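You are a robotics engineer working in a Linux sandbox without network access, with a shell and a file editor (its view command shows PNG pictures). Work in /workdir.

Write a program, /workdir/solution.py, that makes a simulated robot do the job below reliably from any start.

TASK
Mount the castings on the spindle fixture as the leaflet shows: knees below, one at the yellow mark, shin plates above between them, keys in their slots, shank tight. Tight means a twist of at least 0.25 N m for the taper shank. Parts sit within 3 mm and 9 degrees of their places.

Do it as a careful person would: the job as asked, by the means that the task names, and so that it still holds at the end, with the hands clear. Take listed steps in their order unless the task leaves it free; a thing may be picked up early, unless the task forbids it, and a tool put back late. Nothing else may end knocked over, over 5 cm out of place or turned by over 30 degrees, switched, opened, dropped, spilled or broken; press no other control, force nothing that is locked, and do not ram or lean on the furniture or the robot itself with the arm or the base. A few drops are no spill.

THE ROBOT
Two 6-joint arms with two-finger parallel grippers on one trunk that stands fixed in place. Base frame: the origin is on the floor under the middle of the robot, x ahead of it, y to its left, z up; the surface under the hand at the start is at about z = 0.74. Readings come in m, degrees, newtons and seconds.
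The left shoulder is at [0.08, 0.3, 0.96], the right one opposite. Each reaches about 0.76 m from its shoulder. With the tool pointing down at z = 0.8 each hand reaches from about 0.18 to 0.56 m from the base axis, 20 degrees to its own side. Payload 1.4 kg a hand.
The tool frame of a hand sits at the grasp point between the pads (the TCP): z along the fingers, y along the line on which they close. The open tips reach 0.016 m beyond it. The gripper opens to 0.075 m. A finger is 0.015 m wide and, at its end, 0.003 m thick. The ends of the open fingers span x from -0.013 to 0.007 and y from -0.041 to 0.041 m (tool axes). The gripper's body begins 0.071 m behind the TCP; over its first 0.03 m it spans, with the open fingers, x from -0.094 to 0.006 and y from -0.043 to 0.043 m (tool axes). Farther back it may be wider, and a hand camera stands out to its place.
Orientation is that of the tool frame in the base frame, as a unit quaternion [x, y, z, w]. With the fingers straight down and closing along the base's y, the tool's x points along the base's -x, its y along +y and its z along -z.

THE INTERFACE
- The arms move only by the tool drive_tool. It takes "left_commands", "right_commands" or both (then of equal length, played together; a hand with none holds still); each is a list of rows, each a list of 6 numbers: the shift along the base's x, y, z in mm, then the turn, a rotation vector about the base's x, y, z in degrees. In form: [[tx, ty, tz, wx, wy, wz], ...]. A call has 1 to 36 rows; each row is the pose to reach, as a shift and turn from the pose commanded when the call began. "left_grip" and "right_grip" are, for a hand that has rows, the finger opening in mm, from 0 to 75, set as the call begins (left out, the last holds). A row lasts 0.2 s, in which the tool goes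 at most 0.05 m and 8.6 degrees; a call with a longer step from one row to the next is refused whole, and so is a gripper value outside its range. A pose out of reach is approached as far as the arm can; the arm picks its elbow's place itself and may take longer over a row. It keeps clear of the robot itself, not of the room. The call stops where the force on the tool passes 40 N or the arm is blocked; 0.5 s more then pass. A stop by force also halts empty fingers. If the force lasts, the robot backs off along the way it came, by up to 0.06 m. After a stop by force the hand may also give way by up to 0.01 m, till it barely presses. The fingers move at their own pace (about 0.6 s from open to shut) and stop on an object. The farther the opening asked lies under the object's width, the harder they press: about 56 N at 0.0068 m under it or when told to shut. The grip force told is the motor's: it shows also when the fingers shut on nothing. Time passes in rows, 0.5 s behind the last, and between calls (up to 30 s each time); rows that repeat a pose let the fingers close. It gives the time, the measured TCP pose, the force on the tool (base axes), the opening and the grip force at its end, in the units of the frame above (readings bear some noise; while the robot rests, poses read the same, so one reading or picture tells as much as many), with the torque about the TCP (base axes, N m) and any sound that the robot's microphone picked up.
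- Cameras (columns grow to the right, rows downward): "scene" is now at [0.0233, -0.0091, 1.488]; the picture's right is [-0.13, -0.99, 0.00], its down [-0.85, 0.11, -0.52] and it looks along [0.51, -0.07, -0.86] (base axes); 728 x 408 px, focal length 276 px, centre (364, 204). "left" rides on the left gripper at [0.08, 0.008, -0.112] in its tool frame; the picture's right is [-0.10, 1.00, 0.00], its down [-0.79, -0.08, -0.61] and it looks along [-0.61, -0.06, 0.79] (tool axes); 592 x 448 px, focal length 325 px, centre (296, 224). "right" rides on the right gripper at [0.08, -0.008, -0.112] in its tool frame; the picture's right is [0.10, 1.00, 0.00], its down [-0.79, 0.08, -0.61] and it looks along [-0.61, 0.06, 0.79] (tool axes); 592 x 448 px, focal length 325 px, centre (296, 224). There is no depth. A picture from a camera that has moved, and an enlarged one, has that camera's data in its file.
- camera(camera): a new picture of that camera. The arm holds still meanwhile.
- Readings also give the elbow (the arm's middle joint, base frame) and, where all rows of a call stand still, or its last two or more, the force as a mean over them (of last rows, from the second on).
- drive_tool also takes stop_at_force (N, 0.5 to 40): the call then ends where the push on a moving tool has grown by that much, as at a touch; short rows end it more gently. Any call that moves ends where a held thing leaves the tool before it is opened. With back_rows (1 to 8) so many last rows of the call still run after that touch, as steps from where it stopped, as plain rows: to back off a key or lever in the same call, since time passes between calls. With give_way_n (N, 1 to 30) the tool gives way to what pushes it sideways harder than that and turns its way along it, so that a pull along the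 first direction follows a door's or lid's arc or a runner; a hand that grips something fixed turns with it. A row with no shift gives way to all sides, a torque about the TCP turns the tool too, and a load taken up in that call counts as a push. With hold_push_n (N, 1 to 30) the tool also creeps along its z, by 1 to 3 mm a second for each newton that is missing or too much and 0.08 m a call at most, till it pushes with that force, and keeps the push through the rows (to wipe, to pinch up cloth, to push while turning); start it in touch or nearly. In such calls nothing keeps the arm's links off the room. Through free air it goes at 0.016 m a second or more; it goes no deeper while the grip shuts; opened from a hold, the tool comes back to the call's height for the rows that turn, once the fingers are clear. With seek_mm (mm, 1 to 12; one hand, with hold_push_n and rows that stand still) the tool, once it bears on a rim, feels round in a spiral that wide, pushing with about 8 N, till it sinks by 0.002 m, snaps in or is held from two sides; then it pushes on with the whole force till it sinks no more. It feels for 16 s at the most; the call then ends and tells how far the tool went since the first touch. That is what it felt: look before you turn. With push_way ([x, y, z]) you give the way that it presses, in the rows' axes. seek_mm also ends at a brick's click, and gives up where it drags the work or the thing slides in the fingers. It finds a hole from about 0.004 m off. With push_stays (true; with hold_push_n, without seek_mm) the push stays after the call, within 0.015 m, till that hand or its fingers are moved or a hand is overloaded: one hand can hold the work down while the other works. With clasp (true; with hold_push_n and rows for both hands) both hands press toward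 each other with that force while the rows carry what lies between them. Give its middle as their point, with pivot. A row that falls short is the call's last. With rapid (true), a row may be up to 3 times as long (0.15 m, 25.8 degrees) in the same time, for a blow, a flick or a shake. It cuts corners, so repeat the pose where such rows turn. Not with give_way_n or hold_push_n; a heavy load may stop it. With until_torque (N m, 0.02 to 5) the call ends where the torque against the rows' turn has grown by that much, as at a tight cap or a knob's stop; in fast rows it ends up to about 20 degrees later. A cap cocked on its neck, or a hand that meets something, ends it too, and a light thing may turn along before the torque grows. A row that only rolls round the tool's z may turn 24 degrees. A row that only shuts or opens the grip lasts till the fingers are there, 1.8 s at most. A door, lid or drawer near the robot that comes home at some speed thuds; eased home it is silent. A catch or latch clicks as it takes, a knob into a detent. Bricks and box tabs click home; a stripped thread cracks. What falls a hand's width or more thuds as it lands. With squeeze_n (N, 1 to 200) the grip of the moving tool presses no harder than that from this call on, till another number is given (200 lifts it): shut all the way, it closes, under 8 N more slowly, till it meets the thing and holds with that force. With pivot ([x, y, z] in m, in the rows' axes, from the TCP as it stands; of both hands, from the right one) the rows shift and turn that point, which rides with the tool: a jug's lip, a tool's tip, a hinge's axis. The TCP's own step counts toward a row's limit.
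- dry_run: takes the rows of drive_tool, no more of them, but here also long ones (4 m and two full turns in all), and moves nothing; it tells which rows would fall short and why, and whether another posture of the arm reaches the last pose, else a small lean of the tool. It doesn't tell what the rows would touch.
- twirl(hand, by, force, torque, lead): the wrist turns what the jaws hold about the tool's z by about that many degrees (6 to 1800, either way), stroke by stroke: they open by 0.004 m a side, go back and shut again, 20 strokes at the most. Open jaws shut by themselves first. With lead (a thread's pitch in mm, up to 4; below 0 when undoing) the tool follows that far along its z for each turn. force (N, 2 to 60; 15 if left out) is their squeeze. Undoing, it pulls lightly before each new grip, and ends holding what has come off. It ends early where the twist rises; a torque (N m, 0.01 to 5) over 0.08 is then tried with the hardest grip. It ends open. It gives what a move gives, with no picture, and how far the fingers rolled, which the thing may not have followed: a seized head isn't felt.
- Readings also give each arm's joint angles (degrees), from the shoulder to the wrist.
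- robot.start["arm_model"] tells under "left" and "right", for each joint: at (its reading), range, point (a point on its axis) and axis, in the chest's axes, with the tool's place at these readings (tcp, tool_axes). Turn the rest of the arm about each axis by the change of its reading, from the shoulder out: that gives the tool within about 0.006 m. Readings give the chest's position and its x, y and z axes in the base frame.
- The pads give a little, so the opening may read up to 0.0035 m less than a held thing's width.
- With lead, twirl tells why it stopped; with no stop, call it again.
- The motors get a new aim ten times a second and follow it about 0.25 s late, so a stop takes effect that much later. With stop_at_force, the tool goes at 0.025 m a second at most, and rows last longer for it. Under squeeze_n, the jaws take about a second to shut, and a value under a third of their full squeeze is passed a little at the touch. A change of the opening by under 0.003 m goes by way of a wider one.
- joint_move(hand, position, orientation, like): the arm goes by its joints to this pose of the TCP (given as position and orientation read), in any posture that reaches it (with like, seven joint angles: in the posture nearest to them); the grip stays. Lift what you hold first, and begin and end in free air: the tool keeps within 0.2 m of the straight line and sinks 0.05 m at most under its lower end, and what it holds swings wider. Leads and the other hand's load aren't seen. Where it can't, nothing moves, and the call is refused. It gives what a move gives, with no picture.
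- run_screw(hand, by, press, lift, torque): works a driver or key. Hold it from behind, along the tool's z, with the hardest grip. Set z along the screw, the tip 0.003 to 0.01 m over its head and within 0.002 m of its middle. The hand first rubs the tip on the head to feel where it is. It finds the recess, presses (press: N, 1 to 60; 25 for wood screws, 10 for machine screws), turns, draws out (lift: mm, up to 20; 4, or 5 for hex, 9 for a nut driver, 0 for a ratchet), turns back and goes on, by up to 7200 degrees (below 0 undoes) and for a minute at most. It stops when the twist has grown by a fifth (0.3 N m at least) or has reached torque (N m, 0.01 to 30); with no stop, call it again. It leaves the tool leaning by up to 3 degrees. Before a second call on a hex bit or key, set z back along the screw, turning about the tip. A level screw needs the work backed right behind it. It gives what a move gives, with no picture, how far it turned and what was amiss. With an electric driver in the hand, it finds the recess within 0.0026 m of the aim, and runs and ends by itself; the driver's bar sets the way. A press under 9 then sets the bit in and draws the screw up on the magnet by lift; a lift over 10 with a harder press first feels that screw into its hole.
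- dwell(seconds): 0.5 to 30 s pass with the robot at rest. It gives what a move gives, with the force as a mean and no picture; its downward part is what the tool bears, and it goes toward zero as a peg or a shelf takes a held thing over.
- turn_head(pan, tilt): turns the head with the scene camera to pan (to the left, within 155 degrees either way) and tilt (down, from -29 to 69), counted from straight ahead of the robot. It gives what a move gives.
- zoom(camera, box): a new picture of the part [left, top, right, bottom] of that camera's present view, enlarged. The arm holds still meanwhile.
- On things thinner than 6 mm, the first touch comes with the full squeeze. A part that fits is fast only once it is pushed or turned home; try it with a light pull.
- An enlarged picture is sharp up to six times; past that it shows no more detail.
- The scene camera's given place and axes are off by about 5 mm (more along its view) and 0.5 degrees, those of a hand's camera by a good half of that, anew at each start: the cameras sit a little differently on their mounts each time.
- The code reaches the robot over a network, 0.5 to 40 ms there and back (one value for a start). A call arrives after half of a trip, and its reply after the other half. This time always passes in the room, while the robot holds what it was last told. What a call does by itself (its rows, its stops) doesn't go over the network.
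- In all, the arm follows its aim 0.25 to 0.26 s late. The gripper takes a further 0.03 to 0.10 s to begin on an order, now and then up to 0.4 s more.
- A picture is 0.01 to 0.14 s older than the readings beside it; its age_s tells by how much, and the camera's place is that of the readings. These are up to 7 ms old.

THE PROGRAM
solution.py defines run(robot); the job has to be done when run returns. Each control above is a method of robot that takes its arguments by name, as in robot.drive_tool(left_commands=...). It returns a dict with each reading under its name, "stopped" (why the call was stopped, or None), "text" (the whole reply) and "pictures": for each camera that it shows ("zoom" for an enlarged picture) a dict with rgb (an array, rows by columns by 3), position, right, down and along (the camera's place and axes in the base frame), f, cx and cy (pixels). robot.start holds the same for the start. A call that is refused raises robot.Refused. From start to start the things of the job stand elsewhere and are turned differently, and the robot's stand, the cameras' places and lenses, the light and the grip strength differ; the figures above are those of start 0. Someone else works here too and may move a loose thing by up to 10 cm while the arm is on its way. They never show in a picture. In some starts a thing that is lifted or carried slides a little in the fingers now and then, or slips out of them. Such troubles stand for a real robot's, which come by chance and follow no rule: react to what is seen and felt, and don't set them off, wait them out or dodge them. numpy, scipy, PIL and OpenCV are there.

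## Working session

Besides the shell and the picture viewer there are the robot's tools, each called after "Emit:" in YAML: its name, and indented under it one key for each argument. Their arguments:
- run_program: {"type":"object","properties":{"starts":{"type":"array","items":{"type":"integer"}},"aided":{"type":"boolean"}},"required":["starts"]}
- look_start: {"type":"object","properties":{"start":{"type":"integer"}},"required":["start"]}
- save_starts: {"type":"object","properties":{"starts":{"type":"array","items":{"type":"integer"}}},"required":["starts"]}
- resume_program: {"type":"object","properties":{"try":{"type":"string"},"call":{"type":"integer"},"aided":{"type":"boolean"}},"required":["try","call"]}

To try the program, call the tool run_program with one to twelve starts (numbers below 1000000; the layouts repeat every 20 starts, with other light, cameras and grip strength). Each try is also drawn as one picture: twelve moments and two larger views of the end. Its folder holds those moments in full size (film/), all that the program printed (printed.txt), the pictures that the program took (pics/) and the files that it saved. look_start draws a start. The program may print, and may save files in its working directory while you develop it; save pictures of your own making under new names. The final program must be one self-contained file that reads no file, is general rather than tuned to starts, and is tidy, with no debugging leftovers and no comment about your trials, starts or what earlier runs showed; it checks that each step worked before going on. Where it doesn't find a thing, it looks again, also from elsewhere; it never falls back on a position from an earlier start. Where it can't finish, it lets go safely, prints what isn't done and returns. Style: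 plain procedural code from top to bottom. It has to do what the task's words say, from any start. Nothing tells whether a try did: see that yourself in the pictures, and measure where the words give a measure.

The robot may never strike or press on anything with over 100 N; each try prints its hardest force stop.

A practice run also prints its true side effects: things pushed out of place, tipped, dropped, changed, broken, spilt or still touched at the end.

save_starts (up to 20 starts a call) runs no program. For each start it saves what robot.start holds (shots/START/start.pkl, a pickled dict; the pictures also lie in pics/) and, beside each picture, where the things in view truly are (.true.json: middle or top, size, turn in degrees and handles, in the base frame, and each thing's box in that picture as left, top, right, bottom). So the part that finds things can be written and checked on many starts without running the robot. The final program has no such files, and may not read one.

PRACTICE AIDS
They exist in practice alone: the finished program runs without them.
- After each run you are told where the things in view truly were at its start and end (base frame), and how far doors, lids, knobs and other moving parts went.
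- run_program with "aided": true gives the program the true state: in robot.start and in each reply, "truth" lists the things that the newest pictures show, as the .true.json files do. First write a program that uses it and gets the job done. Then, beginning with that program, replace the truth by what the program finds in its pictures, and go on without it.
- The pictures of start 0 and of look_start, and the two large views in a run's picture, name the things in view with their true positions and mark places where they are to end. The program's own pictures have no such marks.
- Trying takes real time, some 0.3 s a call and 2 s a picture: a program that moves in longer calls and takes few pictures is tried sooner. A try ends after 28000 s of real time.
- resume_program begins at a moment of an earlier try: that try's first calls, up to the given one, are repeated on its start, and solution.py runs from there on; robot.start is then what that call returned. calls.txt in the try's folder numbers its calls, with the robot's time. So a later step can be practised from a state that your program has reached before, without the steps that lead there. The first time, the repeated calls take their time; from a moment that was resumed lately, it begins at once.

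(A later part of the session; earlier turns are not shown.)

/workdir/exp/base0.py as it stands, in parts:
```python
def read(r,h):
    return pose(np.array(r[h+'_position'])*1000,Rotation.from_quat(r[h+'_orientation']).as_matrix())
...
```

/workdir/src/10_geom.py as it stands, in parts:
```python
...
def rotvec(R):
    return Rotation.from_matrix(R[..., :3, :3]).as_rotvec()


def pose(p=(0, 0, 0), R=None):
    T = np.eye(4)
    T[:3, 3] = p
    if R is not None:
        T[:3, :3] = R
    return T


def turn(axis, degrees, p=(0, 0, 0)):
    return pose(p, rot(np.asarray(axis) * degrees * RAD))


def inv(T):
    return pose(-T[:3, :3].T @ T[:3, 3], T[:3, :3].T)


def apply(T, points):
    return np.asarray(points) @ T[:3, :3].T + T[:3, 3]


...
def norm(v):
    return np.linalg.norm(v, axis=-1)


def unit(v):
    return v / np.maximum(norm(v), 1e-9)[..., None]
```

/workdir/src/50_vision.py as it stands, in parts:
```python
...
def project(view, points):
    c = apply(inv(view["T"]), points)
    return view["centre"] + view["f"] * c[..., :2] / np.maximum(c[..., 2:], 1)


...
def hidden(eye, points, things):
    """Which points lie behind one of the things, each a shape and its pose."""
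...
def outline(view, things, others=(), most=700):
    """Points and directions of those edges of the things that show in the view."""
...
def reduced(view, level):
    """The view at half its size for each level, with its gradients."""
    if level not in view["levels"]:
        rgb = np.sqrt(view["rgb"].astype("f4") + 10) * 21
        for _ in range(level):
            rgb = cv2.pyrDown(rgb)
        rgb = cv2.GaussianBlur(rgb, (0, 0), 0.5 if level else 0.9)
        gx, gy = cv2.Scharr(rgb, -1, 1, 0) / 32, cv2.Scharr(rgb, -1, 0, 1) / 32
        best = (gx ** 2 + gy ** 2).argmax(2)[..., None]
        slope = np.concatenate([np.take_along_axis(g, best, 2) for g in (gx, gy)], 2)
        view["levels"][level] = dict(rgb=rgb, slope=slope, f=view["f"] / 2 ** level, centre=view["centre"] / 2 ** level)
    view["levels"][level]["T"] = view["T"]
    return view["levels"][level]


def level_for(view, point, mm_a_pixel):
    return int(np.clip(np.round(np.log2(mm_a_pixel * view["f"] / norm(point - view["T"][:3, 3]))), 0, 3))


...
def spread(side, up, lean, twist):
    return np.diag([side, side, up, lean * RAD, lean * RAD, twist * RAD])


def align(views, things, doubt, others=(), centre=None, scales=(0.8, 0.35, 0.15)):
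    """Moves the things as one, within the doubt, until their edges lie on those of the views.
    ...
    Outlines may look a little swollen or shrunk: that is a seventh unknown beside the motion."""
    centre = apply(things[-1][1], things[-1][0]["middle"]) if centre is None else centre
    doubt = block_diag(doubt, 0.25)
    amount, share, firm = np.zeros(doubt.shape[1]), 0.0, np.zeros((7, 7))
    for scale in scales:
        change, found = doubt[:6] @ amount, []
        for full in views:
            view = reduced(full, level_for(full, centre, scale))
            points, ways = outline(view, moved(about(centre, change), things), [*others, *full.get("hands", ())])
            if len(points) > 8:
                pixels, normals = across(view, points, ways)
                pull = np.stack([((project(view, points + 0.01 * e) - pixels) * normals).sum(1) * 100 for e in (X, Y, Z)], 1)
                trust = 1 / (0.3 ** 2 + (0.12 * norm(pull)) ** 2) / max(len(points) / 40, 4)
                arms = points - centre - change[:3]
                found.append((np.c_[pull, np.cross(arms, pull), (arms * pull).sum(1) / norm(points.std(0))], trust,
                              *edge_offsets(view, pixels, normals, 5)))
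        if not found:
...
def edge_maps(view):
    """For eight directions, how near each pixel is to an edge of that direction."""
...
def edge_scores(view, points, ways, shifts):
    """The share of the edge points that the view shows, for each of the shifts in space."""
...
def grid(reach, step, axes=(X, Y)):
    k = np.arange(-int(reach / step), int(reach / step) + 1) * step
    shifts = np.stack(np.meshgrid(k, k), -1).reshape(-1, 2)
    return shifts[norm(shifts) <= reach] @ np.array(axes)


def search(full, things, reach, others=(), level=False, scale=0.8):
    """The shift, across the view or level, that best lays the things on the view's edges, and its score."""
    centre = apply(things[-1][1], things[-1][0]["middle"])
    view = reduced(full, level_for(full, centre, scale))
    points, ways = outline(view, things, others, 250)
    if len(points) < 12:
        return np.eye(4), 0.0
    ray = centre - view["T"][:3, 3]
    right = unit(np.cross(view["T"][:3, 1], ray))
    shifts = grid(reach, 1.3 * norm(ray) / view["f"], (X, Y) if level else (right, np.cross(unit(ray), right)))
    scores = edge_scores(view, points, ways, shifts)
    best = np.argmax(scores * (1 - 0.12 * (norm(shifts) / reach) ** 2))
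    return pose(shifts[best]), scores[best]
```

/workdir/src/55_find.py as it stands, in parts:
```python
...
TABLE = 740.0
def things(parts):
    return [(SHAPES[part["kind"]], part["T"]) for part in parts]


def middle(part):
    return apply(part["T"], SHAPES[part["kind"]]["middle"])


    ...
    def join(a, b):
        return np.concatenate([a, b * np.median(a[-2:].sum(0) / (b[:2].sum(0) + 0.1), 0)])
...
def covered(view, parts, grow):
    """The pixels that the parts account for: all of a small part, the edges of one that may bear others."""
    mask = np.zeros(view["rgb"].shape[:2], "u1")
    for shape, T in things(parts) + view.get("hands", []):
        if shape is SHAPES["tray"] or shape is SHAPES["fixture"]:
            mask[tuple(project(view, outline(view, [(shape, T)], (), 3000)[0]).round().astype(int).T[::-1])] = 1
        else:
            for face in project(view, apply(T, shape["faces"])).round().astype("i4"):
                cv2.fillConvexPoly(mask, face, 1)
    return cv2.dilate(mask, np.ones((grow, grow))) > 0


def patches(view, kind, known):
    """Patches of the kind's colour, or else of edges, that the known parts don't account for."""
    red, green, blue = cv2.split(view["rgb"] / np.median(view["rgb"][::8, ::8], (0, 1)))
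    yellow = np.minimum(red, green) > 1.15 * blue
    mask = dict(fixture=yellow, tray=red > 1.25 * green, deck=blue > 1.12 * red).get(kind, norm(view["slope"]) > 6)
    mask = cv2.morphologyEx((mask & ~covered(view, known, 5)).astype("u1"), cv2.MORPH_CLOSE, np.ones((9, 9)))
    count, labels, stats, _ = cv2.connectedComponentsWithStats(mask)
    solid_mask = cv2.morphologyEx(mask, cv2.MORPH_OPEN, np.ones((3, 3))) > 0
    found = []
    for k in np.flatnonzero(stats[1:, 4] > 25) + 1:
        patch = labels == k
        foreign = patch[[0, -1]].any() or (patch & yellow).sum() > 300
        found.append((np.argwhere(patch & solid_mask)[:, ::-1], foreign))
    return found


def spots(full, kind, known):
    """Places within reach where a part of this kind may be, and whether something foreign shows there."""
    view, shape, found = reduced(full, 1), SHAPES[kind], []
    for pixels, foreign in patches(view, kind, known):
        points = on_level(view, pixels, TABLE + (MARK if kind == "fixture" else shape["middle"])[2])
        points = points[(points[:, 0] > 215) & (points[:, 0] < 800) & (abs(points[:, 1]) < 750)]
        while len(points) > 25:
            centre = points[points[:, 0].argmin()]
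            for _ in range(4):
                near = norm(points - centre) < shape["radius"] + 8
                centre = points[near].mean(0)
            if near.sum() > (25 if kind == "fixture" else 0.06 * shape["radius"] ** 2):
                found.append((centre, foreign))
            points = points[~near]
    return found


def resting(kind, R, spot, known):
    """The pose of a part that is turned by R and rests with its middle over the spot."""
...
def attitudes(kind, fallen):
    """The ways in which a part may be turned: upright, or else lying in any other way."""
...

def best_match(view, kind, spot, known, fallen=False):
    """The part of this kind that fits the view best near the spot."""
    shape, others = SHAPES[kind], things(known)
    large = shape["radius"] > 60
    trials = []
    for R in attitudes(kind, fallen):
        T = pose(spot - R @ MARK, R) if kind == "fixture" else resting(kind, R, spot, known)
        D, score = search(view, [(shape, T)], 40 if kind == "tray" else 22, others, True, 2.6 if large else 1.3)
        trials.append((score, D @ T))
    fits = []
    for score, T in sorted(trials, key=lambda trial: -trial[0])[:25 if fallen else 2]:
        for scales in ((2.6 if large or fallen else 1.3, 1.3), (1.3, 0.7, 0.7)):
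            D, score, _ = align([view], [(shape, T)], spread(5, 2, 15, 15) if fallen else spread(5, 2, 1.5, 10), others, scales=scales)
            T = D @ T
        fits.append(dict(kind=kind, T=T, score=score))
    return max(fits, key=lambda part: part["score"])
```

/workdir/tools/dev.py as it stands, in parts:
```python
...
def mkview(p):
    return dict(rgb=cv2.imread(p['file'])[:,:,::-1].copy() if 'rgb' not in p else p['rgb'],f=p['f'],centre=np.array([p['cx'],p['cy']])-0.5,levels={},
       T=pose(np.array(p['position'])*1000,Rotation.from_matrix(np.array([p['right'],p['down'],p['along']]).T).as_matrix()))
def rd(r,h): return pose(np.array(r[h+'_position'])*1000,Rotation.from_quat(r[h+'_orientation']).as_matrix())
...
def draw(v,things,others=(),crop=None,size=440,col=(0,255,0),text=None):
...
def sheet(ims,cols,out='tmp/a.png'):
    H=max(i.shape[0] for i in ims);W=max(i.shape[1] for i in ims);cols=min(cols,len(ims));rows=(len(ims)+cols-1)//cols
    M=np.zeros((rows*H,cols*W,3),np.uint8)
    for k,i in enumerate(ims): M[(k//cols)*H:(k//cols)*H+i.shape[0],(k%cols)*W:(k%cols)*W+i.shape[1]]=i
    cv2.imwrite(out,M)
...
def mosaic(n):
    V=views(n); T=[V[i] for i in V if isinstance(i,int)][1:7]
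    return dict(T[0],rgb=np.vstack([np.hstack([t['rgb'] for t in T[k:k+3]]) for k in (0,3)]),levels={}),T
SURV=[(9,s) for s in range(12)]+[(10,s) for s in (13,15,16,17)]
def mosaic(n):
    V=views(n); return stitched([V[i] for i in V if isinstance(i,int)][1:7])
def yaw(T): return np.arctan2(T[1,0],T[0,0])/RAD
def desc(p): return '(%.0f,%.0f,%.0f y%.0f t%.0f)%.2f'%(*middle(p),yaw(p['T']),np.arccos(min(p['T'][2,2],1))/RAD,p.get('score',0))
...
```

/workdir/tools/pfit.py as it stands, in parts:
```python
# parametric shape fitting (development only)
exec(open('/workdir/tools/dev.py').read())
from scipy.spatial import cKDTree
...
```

View /workdir/tmp/a.png

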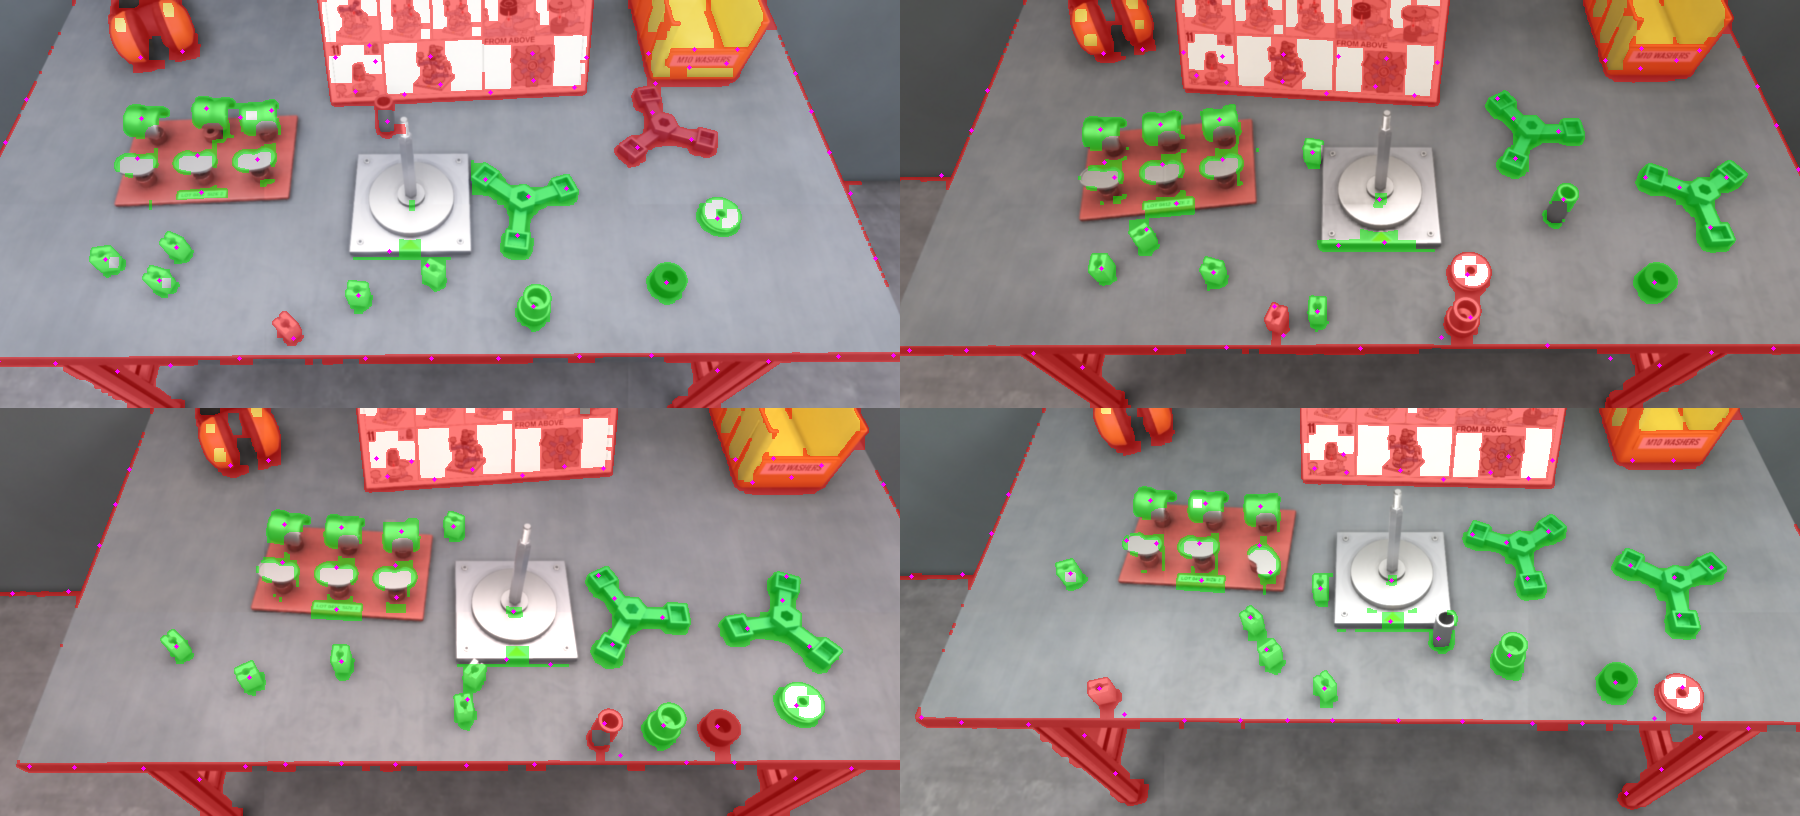

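```bash
cd /workdir; python3 - <<'E'
s=open('src/55_find.py').read()
s=s.replace("foreign = patch[[0, -1]].any() or","foreign = patch[0].any() or")
s=s.replace('''near = norm(points - centre) < shape["radius"] + 8''','''near = norm(points - centre) < (shape["radius"] + 8 if kind in ("tray", "deck") else 30)''')
s=s.replace('''if near.sum() > (25 if kind == "fixture" else 0.06 * shape["radius"] ** 2):''','''if near.sum() > (300 if kind in ("tray", "deck") else 30):''')
old=s[s.index('def best_match'):]
new='''def likeness(full, part, share, known):
    """The share of a part's edges that were found, less where its shade or its place speak against it."""
    view = reduced(full, 1)
    points = outline(view, things([part]), (), 200)[0]
    free = ~hidden(view["T"][:3, 3], points, things(known) + view["hands"])
    if free.sum() < 15 or any(norm(middle(part) - middle(other)) < 18 for other in known if other["kind"] != "tray"):
        return 0.0
    u, v = project(view, 0.75 * points[free] + 0.25 * points[free].mean(0)).round().astype(int).T
    shade = np.percentile(view["rgb"][v, u, 1], 70) / np.median(view["rgb"][::8, ::8, 1])
    wrong = dict(bush=shade < 1.1, collar=shade > 0.9).get(part["kind"], False)
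    return share * min(1, 0.4 + 1.2 * free.mean()) - 0.25 * wrong


def matches(view, kind, places, known, fallen):
    """Parts of this kind as they fit the view near the places, the best first."""
    shape, others = SHAPES[kind], things(known)
    large = shape["radius"] > 60
    trials, fits = [], []
    for spot in places:
        nearby = [(other, T) for other, T in others if norm(T[:2, 3] - spot[:2]) < other["radius"] + 120]
        here = []
        for R in attitudes(kind, fallen):
            T = pose(spot - R @ MARK, R) if kind == "fixture" else resting(kind, R, spot, known)
            D, score = search(view, [(shape, T)], 40, nearby, True, 2.6 if large else 1.3)
            here.append((score, D @ T))
        trials += sorted(here, key=lambda trial: -trial[0])[:40 if fallen else 2]
    for share, T in sorted(trials, key=lambda trial: -trial[0])[:120 if fallen else 24]:
        T = resting(kind, T[:3, :3], apply(T, shape["middle"]), [] if large else known)
        for scales in ((2.6 if large else 1.3, 1.3), (1.3, 0.7, 0.7)):
            D, share, _ = align([view], [(shape, T)], spread(5, 3, 15, 15) if fallen else spread(5, 1, 1, 10), others, scales=scales)
            T = D @ T
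        fits.append(dict(kind=kind, T=T))
        fits[-1]["score"] = likeness(view, fits[-1], share, known)
    return sorted(fits, key=lambda part: -part["score"])


def find(view, kind, count, known, fallen=False):
    """Up to so many more parts of this kind in the view."""
    found, enough = [], dict(knee=0.42, tray=0.35, shin=0.5, bush=0.52).get(kind, 0.56)
    for foreign in (False, False, True):
        places = [spot for spot, amid in spots(view, kind, known + found) if amid == foreign] if len(found) < count else []
        for part in matches(view, kind, places, known + found, fallen):
            if len(found) < count and part["score"] > enough + 0.08 * foreign and all(
                    norm(middle(part) - middle(other)) > 0.8 * SHAPES[kind]["radius"] for other in found):
                found.append(part)
    return found
'''
open('src/55_find.py','w').write(s.replace(old,new))
s=open('src/50_vision.py').read()
s=s.replace('''    view["levels"][level]["T"] = view["T"]
''','''    view["levels"][level].update(T=view["T"], hands=view["hands"])
''').replace('*full.get("hands", ())','*view["hands"]').replace('outline(view, things, others, 250)','outline(view, things, [*others, *view["hands"]], 160)')
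open('src/50_vision.py','w').write(s)
s=open('src/55_find.py').read(); open('src/55_find.py','w').write(s.replace('view.get("hands", [])','view["hands"]'))
s=open('tools/dev.py').read(); open('tools/dev.py','w').write(s.replace("levels={},\n","levels={},hands=[],\n"))
E
cat > tmp/t.py <<'E'
exec(open('/workdir/tools/dev.py').read())
from multiprocessing import Pool
def f(n):
    v=mosaic(n); known=[]; out=f'== {n} '; t=time.time()
    for kind,c in COUNT.items():
        K=find(v,kind,c,known)
        if kind=='fixture':
            D,s,_=align([v],things(K),spread(5,8,.7,1),scales=(1.3,.7,.7)); T=D@K[0]['T']; flat=turn(Z,yaw(T),(*T[:2,3],TABLE)); v['T']=flat@inv(T)@v['T']; K[0]['T']=flat
        out+=kind[:3]+' '+' '.join('%.0f'%(100*p['score']) for p in K)+' MISS'*(c-len(K))+' '
        known+=K
    pickle.dump((v['T'],known),open(f'tmp/lay{n[1]}.pkl','wb'))
    return out+'%.0fs'%(time.time()-t)+desc(known[0])
for o in Pool(2).map(f,SURV): print(o)
E
python3 tmp/t.py; cp tmp/t.py tmp/surv.py
```

```text
== (9, 0) fix 73 tra 56 dec 77 76 fla 87 sha 89 col 64 spa 90 bus 75 73 69 67 66 65 shi 70 70 69 kne 59 52 MISS 27s(498,-99,837 y0 t0)0.73
== (9, 1) fix 72 tra 54 dec 79 73 fla 82 sha 88 col 90 spa 81 bus 74 73 71 70 66 68 shi 72 71 67 kne 58 57 50 19s(497,51,837 y0 t0)0.72
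== (9, 2) fix 73 tra 56 dec 80 77 fla 85 sha 91 col 65 spa 90 bus 76 73 68 68 67 66 shi 73 72 67 kne 58 53 44 12s(551,-109,837 y-0 t0)0.73
== (9, 3) fix 75 tra 49 dec 76 75 fla 84 sha 89 col 89 spa 80 bus 78 76 75 75 75 74 shi 73 69 64 kne 61 57 51 11s(502,-2,837 y0 t0)0.75
== (9, 4) fix 74 tra 51 dec 76 76 fla 85 sha 89 col 65 spa 85 bus 80 78 78 73 72 71 shi 73 72 67 kne 61 59 59 11s(508,98,837 y0 t0)0.74
== (9, 5) fix 73 tra 52 dec 80 77 fla 85 sha 88 col 87 spa 90 bus 82 76 73 70 64 63 shi 71 68 67 kne 61 56 42 20s(454,-99,837 y0 t0)0.73
== (9, 6) fix 72 tra 52 dec 78 77 fla 86 sha 88 col 65 spa 89 bus 80 75 74 70 67 66 shi 72 72 69 kne 58 56 55 22s(515,-50,837 y0 t0)0.72
== (9, 7) fix 73 tra 53 dec 81 79 fla 82 sha 87 col 90 spa 90 bus 74 67 63 61 59 66 shi 69 68 66 kne 67 60 58 16s(556,-145,837 y0 t0)0.73
== (9, 8) fix 71 tra 52 dec 78 77 fla 88 sha 87 col 64 spa 78 bus 76 73 71 71 70 69 shi 68 65 65 kne 58 57 55 11s(506,1,837 y-0 t0)0.71
== (9, 9) fix 75 tra 57 dec 83 81 fla 88 sha 90 col 66 spa 85 bus 81 76 73 72 72 68 shi 76 75 70 kne 60 59 56 12s(493,-48,837 y-0 t0)0.75
== (9, 10) fix 72 tra 53 dec 79 78 fla 82 sha 86 col 64 spa 91 bus 75 72 69 69 68 66 shi 68 65 64 kne 58 55 43 14s(502,-100,837 y0 t0)0.72
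== (9, 11) fix 74 tra 51 dec 80 78 fla 86 sha 89 col 66 spa 84 bus 77 77 73 72 68 70 shi 75 73 70 kne 59 58 57 16s(557,-70,837 y-1 t0)0.74
== (10, 13) fix 75 tra 51 dec 80 79 fla 82 sha 88 col 89 spa 83 bus 79 77 75 74 72 70 shi 71 70 62 kne 56 54 MISS 19s(509,3,837 y-0 t0)0.75
== (10, 15) fix 75 tra 59 dec 81 79 fla 85 sha 88 col 65 spa 91 bus 78 76 73 71 70 67 shi 77 75 75 kne 59 58 44 10s(501,1,837 y0 t0)0.75
== (10, 16) fix 73 tra 54 dec 81 79 fla 85 sha 89 col 64 spa 92 bus 85 79 74 73 71 69 shi 74 72 67 kne 60 58 MISS 17s(508,-49,837 y0 t0)0.73
== (10, 17) fix 75 tra 50 dec 81 79 fla 86 sha 90 col 91 spa 90 bus 81 80 79 79 71 71 shi 74 74 73 kne 58 53 50 13s(457,-93,837 y1 t0)0.75
```

```bash
cd /workdir; sed -i 's/    wrong = dict(bush=shade < 1.1, collar=shade > 0.9).get(part\["kind"\], False)\n//' src/55_find.py; python3 - <<'E'
s=open('src/55_find.py').read()
s=s.replace('''    wrong = dict(bush=shade < 1.1, collar=shade > 0.9).get(part["kind"], False)
''','').replace('- 0.25 * wrong','- 0.25 * (part["kind"] == "bush" and shade < 1.1)')
open('src/55_find.py','w').write(s)
E
cat > tmp/t.py <<'E'
exec(open('/workdir/tools/dev.py').read())
from multiprocessing import Pool
sh=SHAPES['knee']; sh['sharp']=sh['sharp']&(np.hypot(*sh['points'][:,:2].T)<0)
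def f(n):
    v=mosaic(n); v['T'],known=pickle.load(open(f'tmp/lay{n[1]}.pkl','rb')); known=[p for p in known if p['kind']!='knee' or p['score']>.48]
    out=str(n)+' '.join('%.2f'%align([v],things([p]),spread(1,1,1,1),things([q for q in known if q is not p]),scales=(.7,.7))[1] for p in known if p['kind']=='knee')
    pl=[s for s,fo in spots(v,'knee',known) if not fo]; t=time.time()
    U=matches(v,'knee',pl,known,False); M=matches(v,'knee',pl,known,True)
    M2=[p for p in M if norm(rotvec(p['T']@inv(M[0]['T'])))>.5]
    out+=' %d %.0fs up'%(len(pl),time.time()-t)+desc(U[0])+' fallen'+desc(M[0])+desc(M2[0])
    v['rgb']=v['rgb'].clip(0,255).astype('u1')
    return out,draw(v,things(M[:1]),things(known),crop=1.6,size=330)
R=Pool(2).map(f,[(9,0),(9,2),(9,5),(10,13),(10,15),(10,16),(9,10)])
for o,i in R: print(o)
sheet([i for o,i in R],4)
E
python3 tmp/t.py; cp tmp/t.py tmp/fallen.py
```

```text
Still running in the background as job /tmp/bash_jobs.1000/283416696b3a (pid 2745).
```

View /workdir/tmp/a.png

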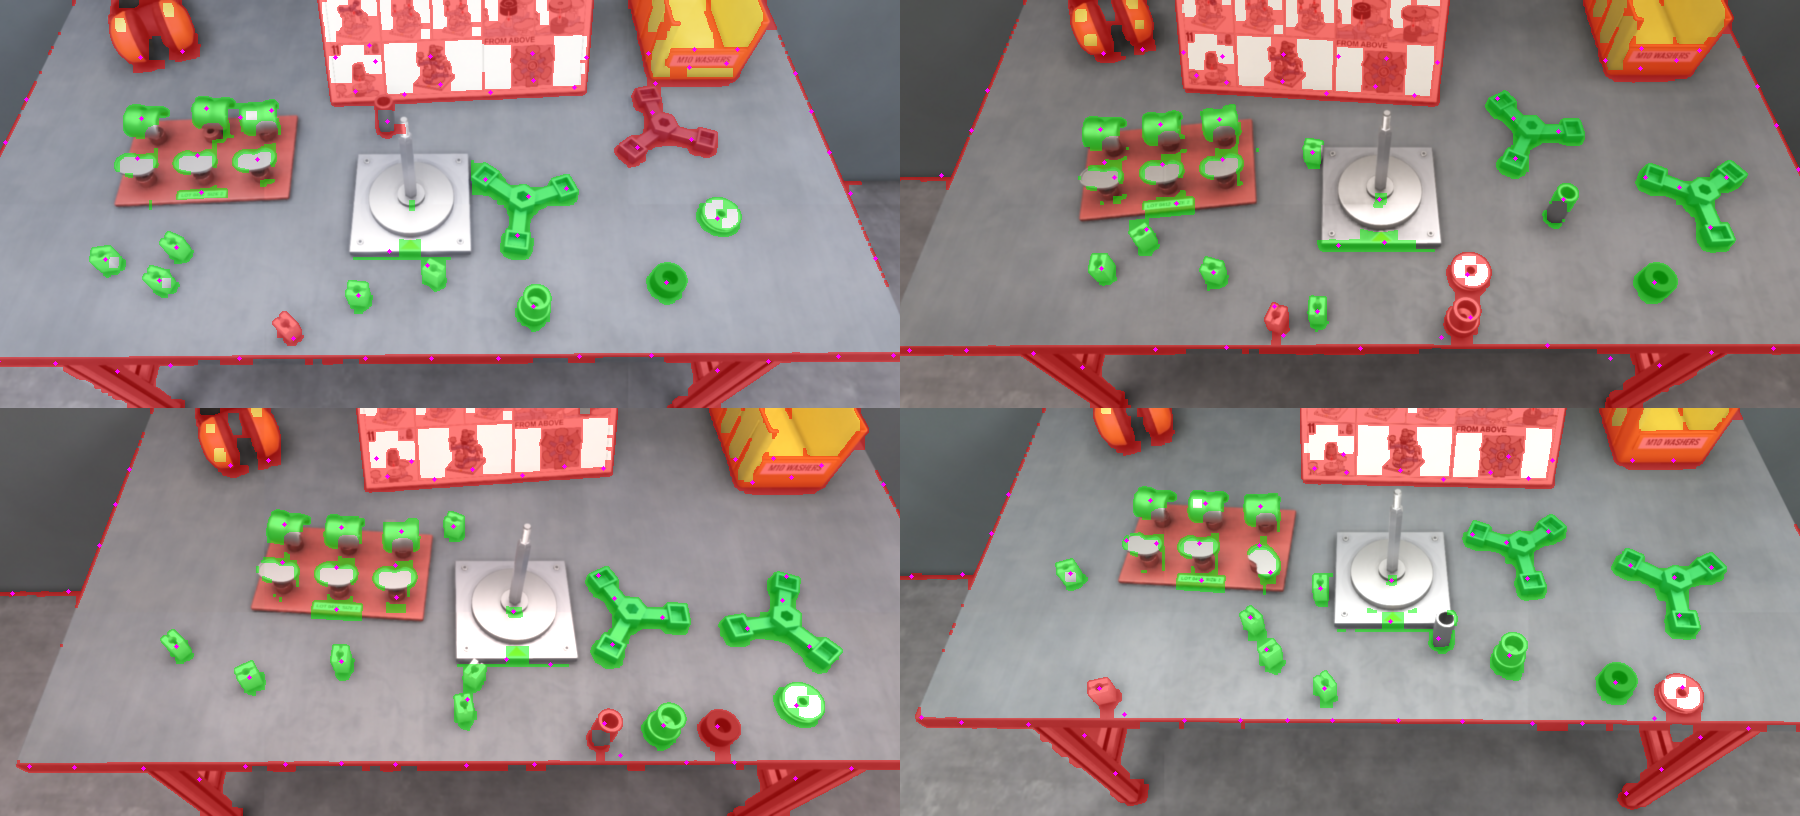

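```bash
kill -- -$(cat /tmp/bash_jobs.1000/283416696b3a/pid); cd /workdir; python3 - <<'E'
s=open('src/50_vision.py').read()
old=s[s.index('def search('):]
new='''def search(view, things, reach, others=(), level=False):
    """The shift, across the view or level, that best lays the things on the view's edges, and its score."""
    points, ways = outline(view, things, others, 120 if level else 400)
    if len(points) < 12:
        return np.eye(4), 0.0
    ray = points.mean(0) - view["T"][:3, 3]
    right = unit(np.cross(view["T"][:3, 1], ray))
    shifts = grid(reach, 1.5 * norm(ray) / view["f"], (X, Y) if level else (right, np.cross(unit(ray), right)))
    scores = edge_scores(view, points, ways, shifts)
    best = np.argmax(scores * (1 - 0.12 * (norm(shifts) / reach) ** 2))
    return pose(shifts[best]), scores[best]
'''
open('src/50_vision.py','w').write(s.replace(old,new))
s=open('src/55_find.py').read()
s=s.replace('''    trials, fits = [], []
    for spot in places:
        nearby = [(other, T) for other, T in others if norm(T[:2, 3] - spot[:2]) < other["radius"] + 120]
''','''    coarse = reduced(view, level_for(view, places[0], 2.6 if large else 1.3))
    coarse = dict(coarse, maps=np.where(np.pad(covered(coarse, known, 3), 1), np.float32(0.3), edge_maps(coarse)))
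    trials, fits = [], []
    for spot in places:
''').replace('search(view, [(shape, T)], 40, nearby, True, 2.6 if large else 1.3)','search(coarse, [(shape, T)], 28 if fallen else 40, level=True)')
s=s.replace('''        for part in matches(view, kind, places, known + found, fallen):''','''        for part in matches(view, kind, places, known + found, fallen) if places else ():''')
s=s.replace("found.append((centre, foreign))","found.append((near.sum(), centre, foreign))").replace('''            points = points[~near]
    return found''','''            points = points[~near]
    return [spot[1:] for spot in sorted(found, key=lambda spot: -spot[0])]''')
open('src/55_find.py','w').write(s)
E
sed -i "s/M=matches(v,'knee',pl,known,True)/M=matches(v,'knee',pl[:2],known,True)/" tmp/fallen.py; time timeout 300 python3 tmp/fallen.py
```

```text
sed: can't read tmp/fallen.py: No such file or directory
python3.13: can't open file '/workdir/tmp/fallen.py': [Errno 2] No such file or directory

real	0m0.019s
user	0m0.017s
sys	0m0.002s
```

View /workdir/tmp/a.png

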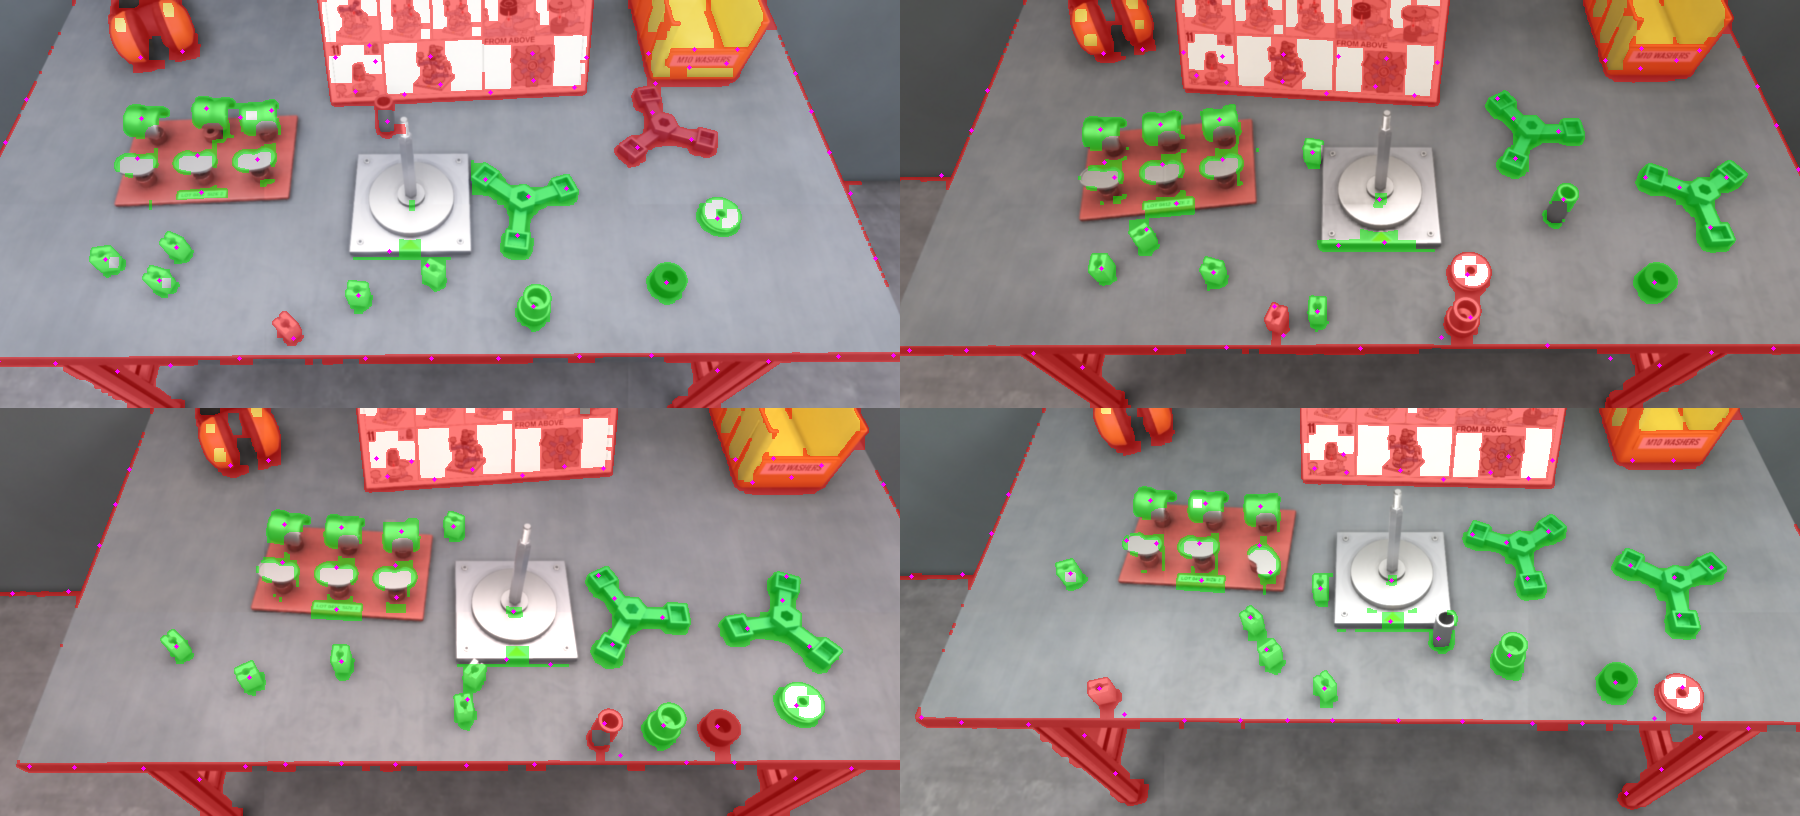

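```bash
cd /workdir; rm tmp/a.png; cp tmp/t.py tmp/fallen.py; sed -i "s/M=matches(v,'knee',pl,known,True)/M=matches(v,'knee',pl[:2],known,True)/" tmp/fallen.py; time timeout 200 python3 tmp/fallen.py; free -m
```

```text
(9, 0)0.66 0.59 37 14s up(418,-38,783 y-1 t3)0.40 fallen(233,-402,753 y27 t58)0.40(229,311,755 y-37 t74)0.39
(9, 2)0.66 0.66 14 11s up(581,179,779 y-159 t1)0.43 fallen(514,173,776 y148 t131)0.44(513,160,777 y-31 t117)0.43
(9, 5)0.62 0.60 32 13s up(442,7,779 y-12 t3)0.41 fallen(456,9,787 y-109 t164)0.64(454,9,790 y72 t164)0.58
(10, 13)0.62 0.62 12 12s up(490,-31,782 y-1 t1)0.38 fallen(597,333,778 y-80 t149)0.60(603,336,772 y-27 t96)0.54
(10, 15)0.65 0.66 16 11s up(750,311,770 y36 t6)0.42 fallen(751,306,777 y90 t66)0.45(753,310,771 y-68 t51)0.42
(10, 16)0.67 0.66 12 12s up(490,-17,782 y-3 t4)0.33 fallen(461,201,778 y28 t141)0.42(458,204,781 y49 t138)0.41
(9, 10)0.63 0.58 41 13s up(609,66,780 y0 t17)0.57 fallen(225,301,773 y91 t169)0.41(230,-431,767 y29 t70)0.40
               total        used        free      shared  buff/cache   available
Mem:            3984         309        3583          13         312        3675
Swap:              0           0           0
real	0m50.887s
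user	1m27.460s
sys	0m0.543s
```

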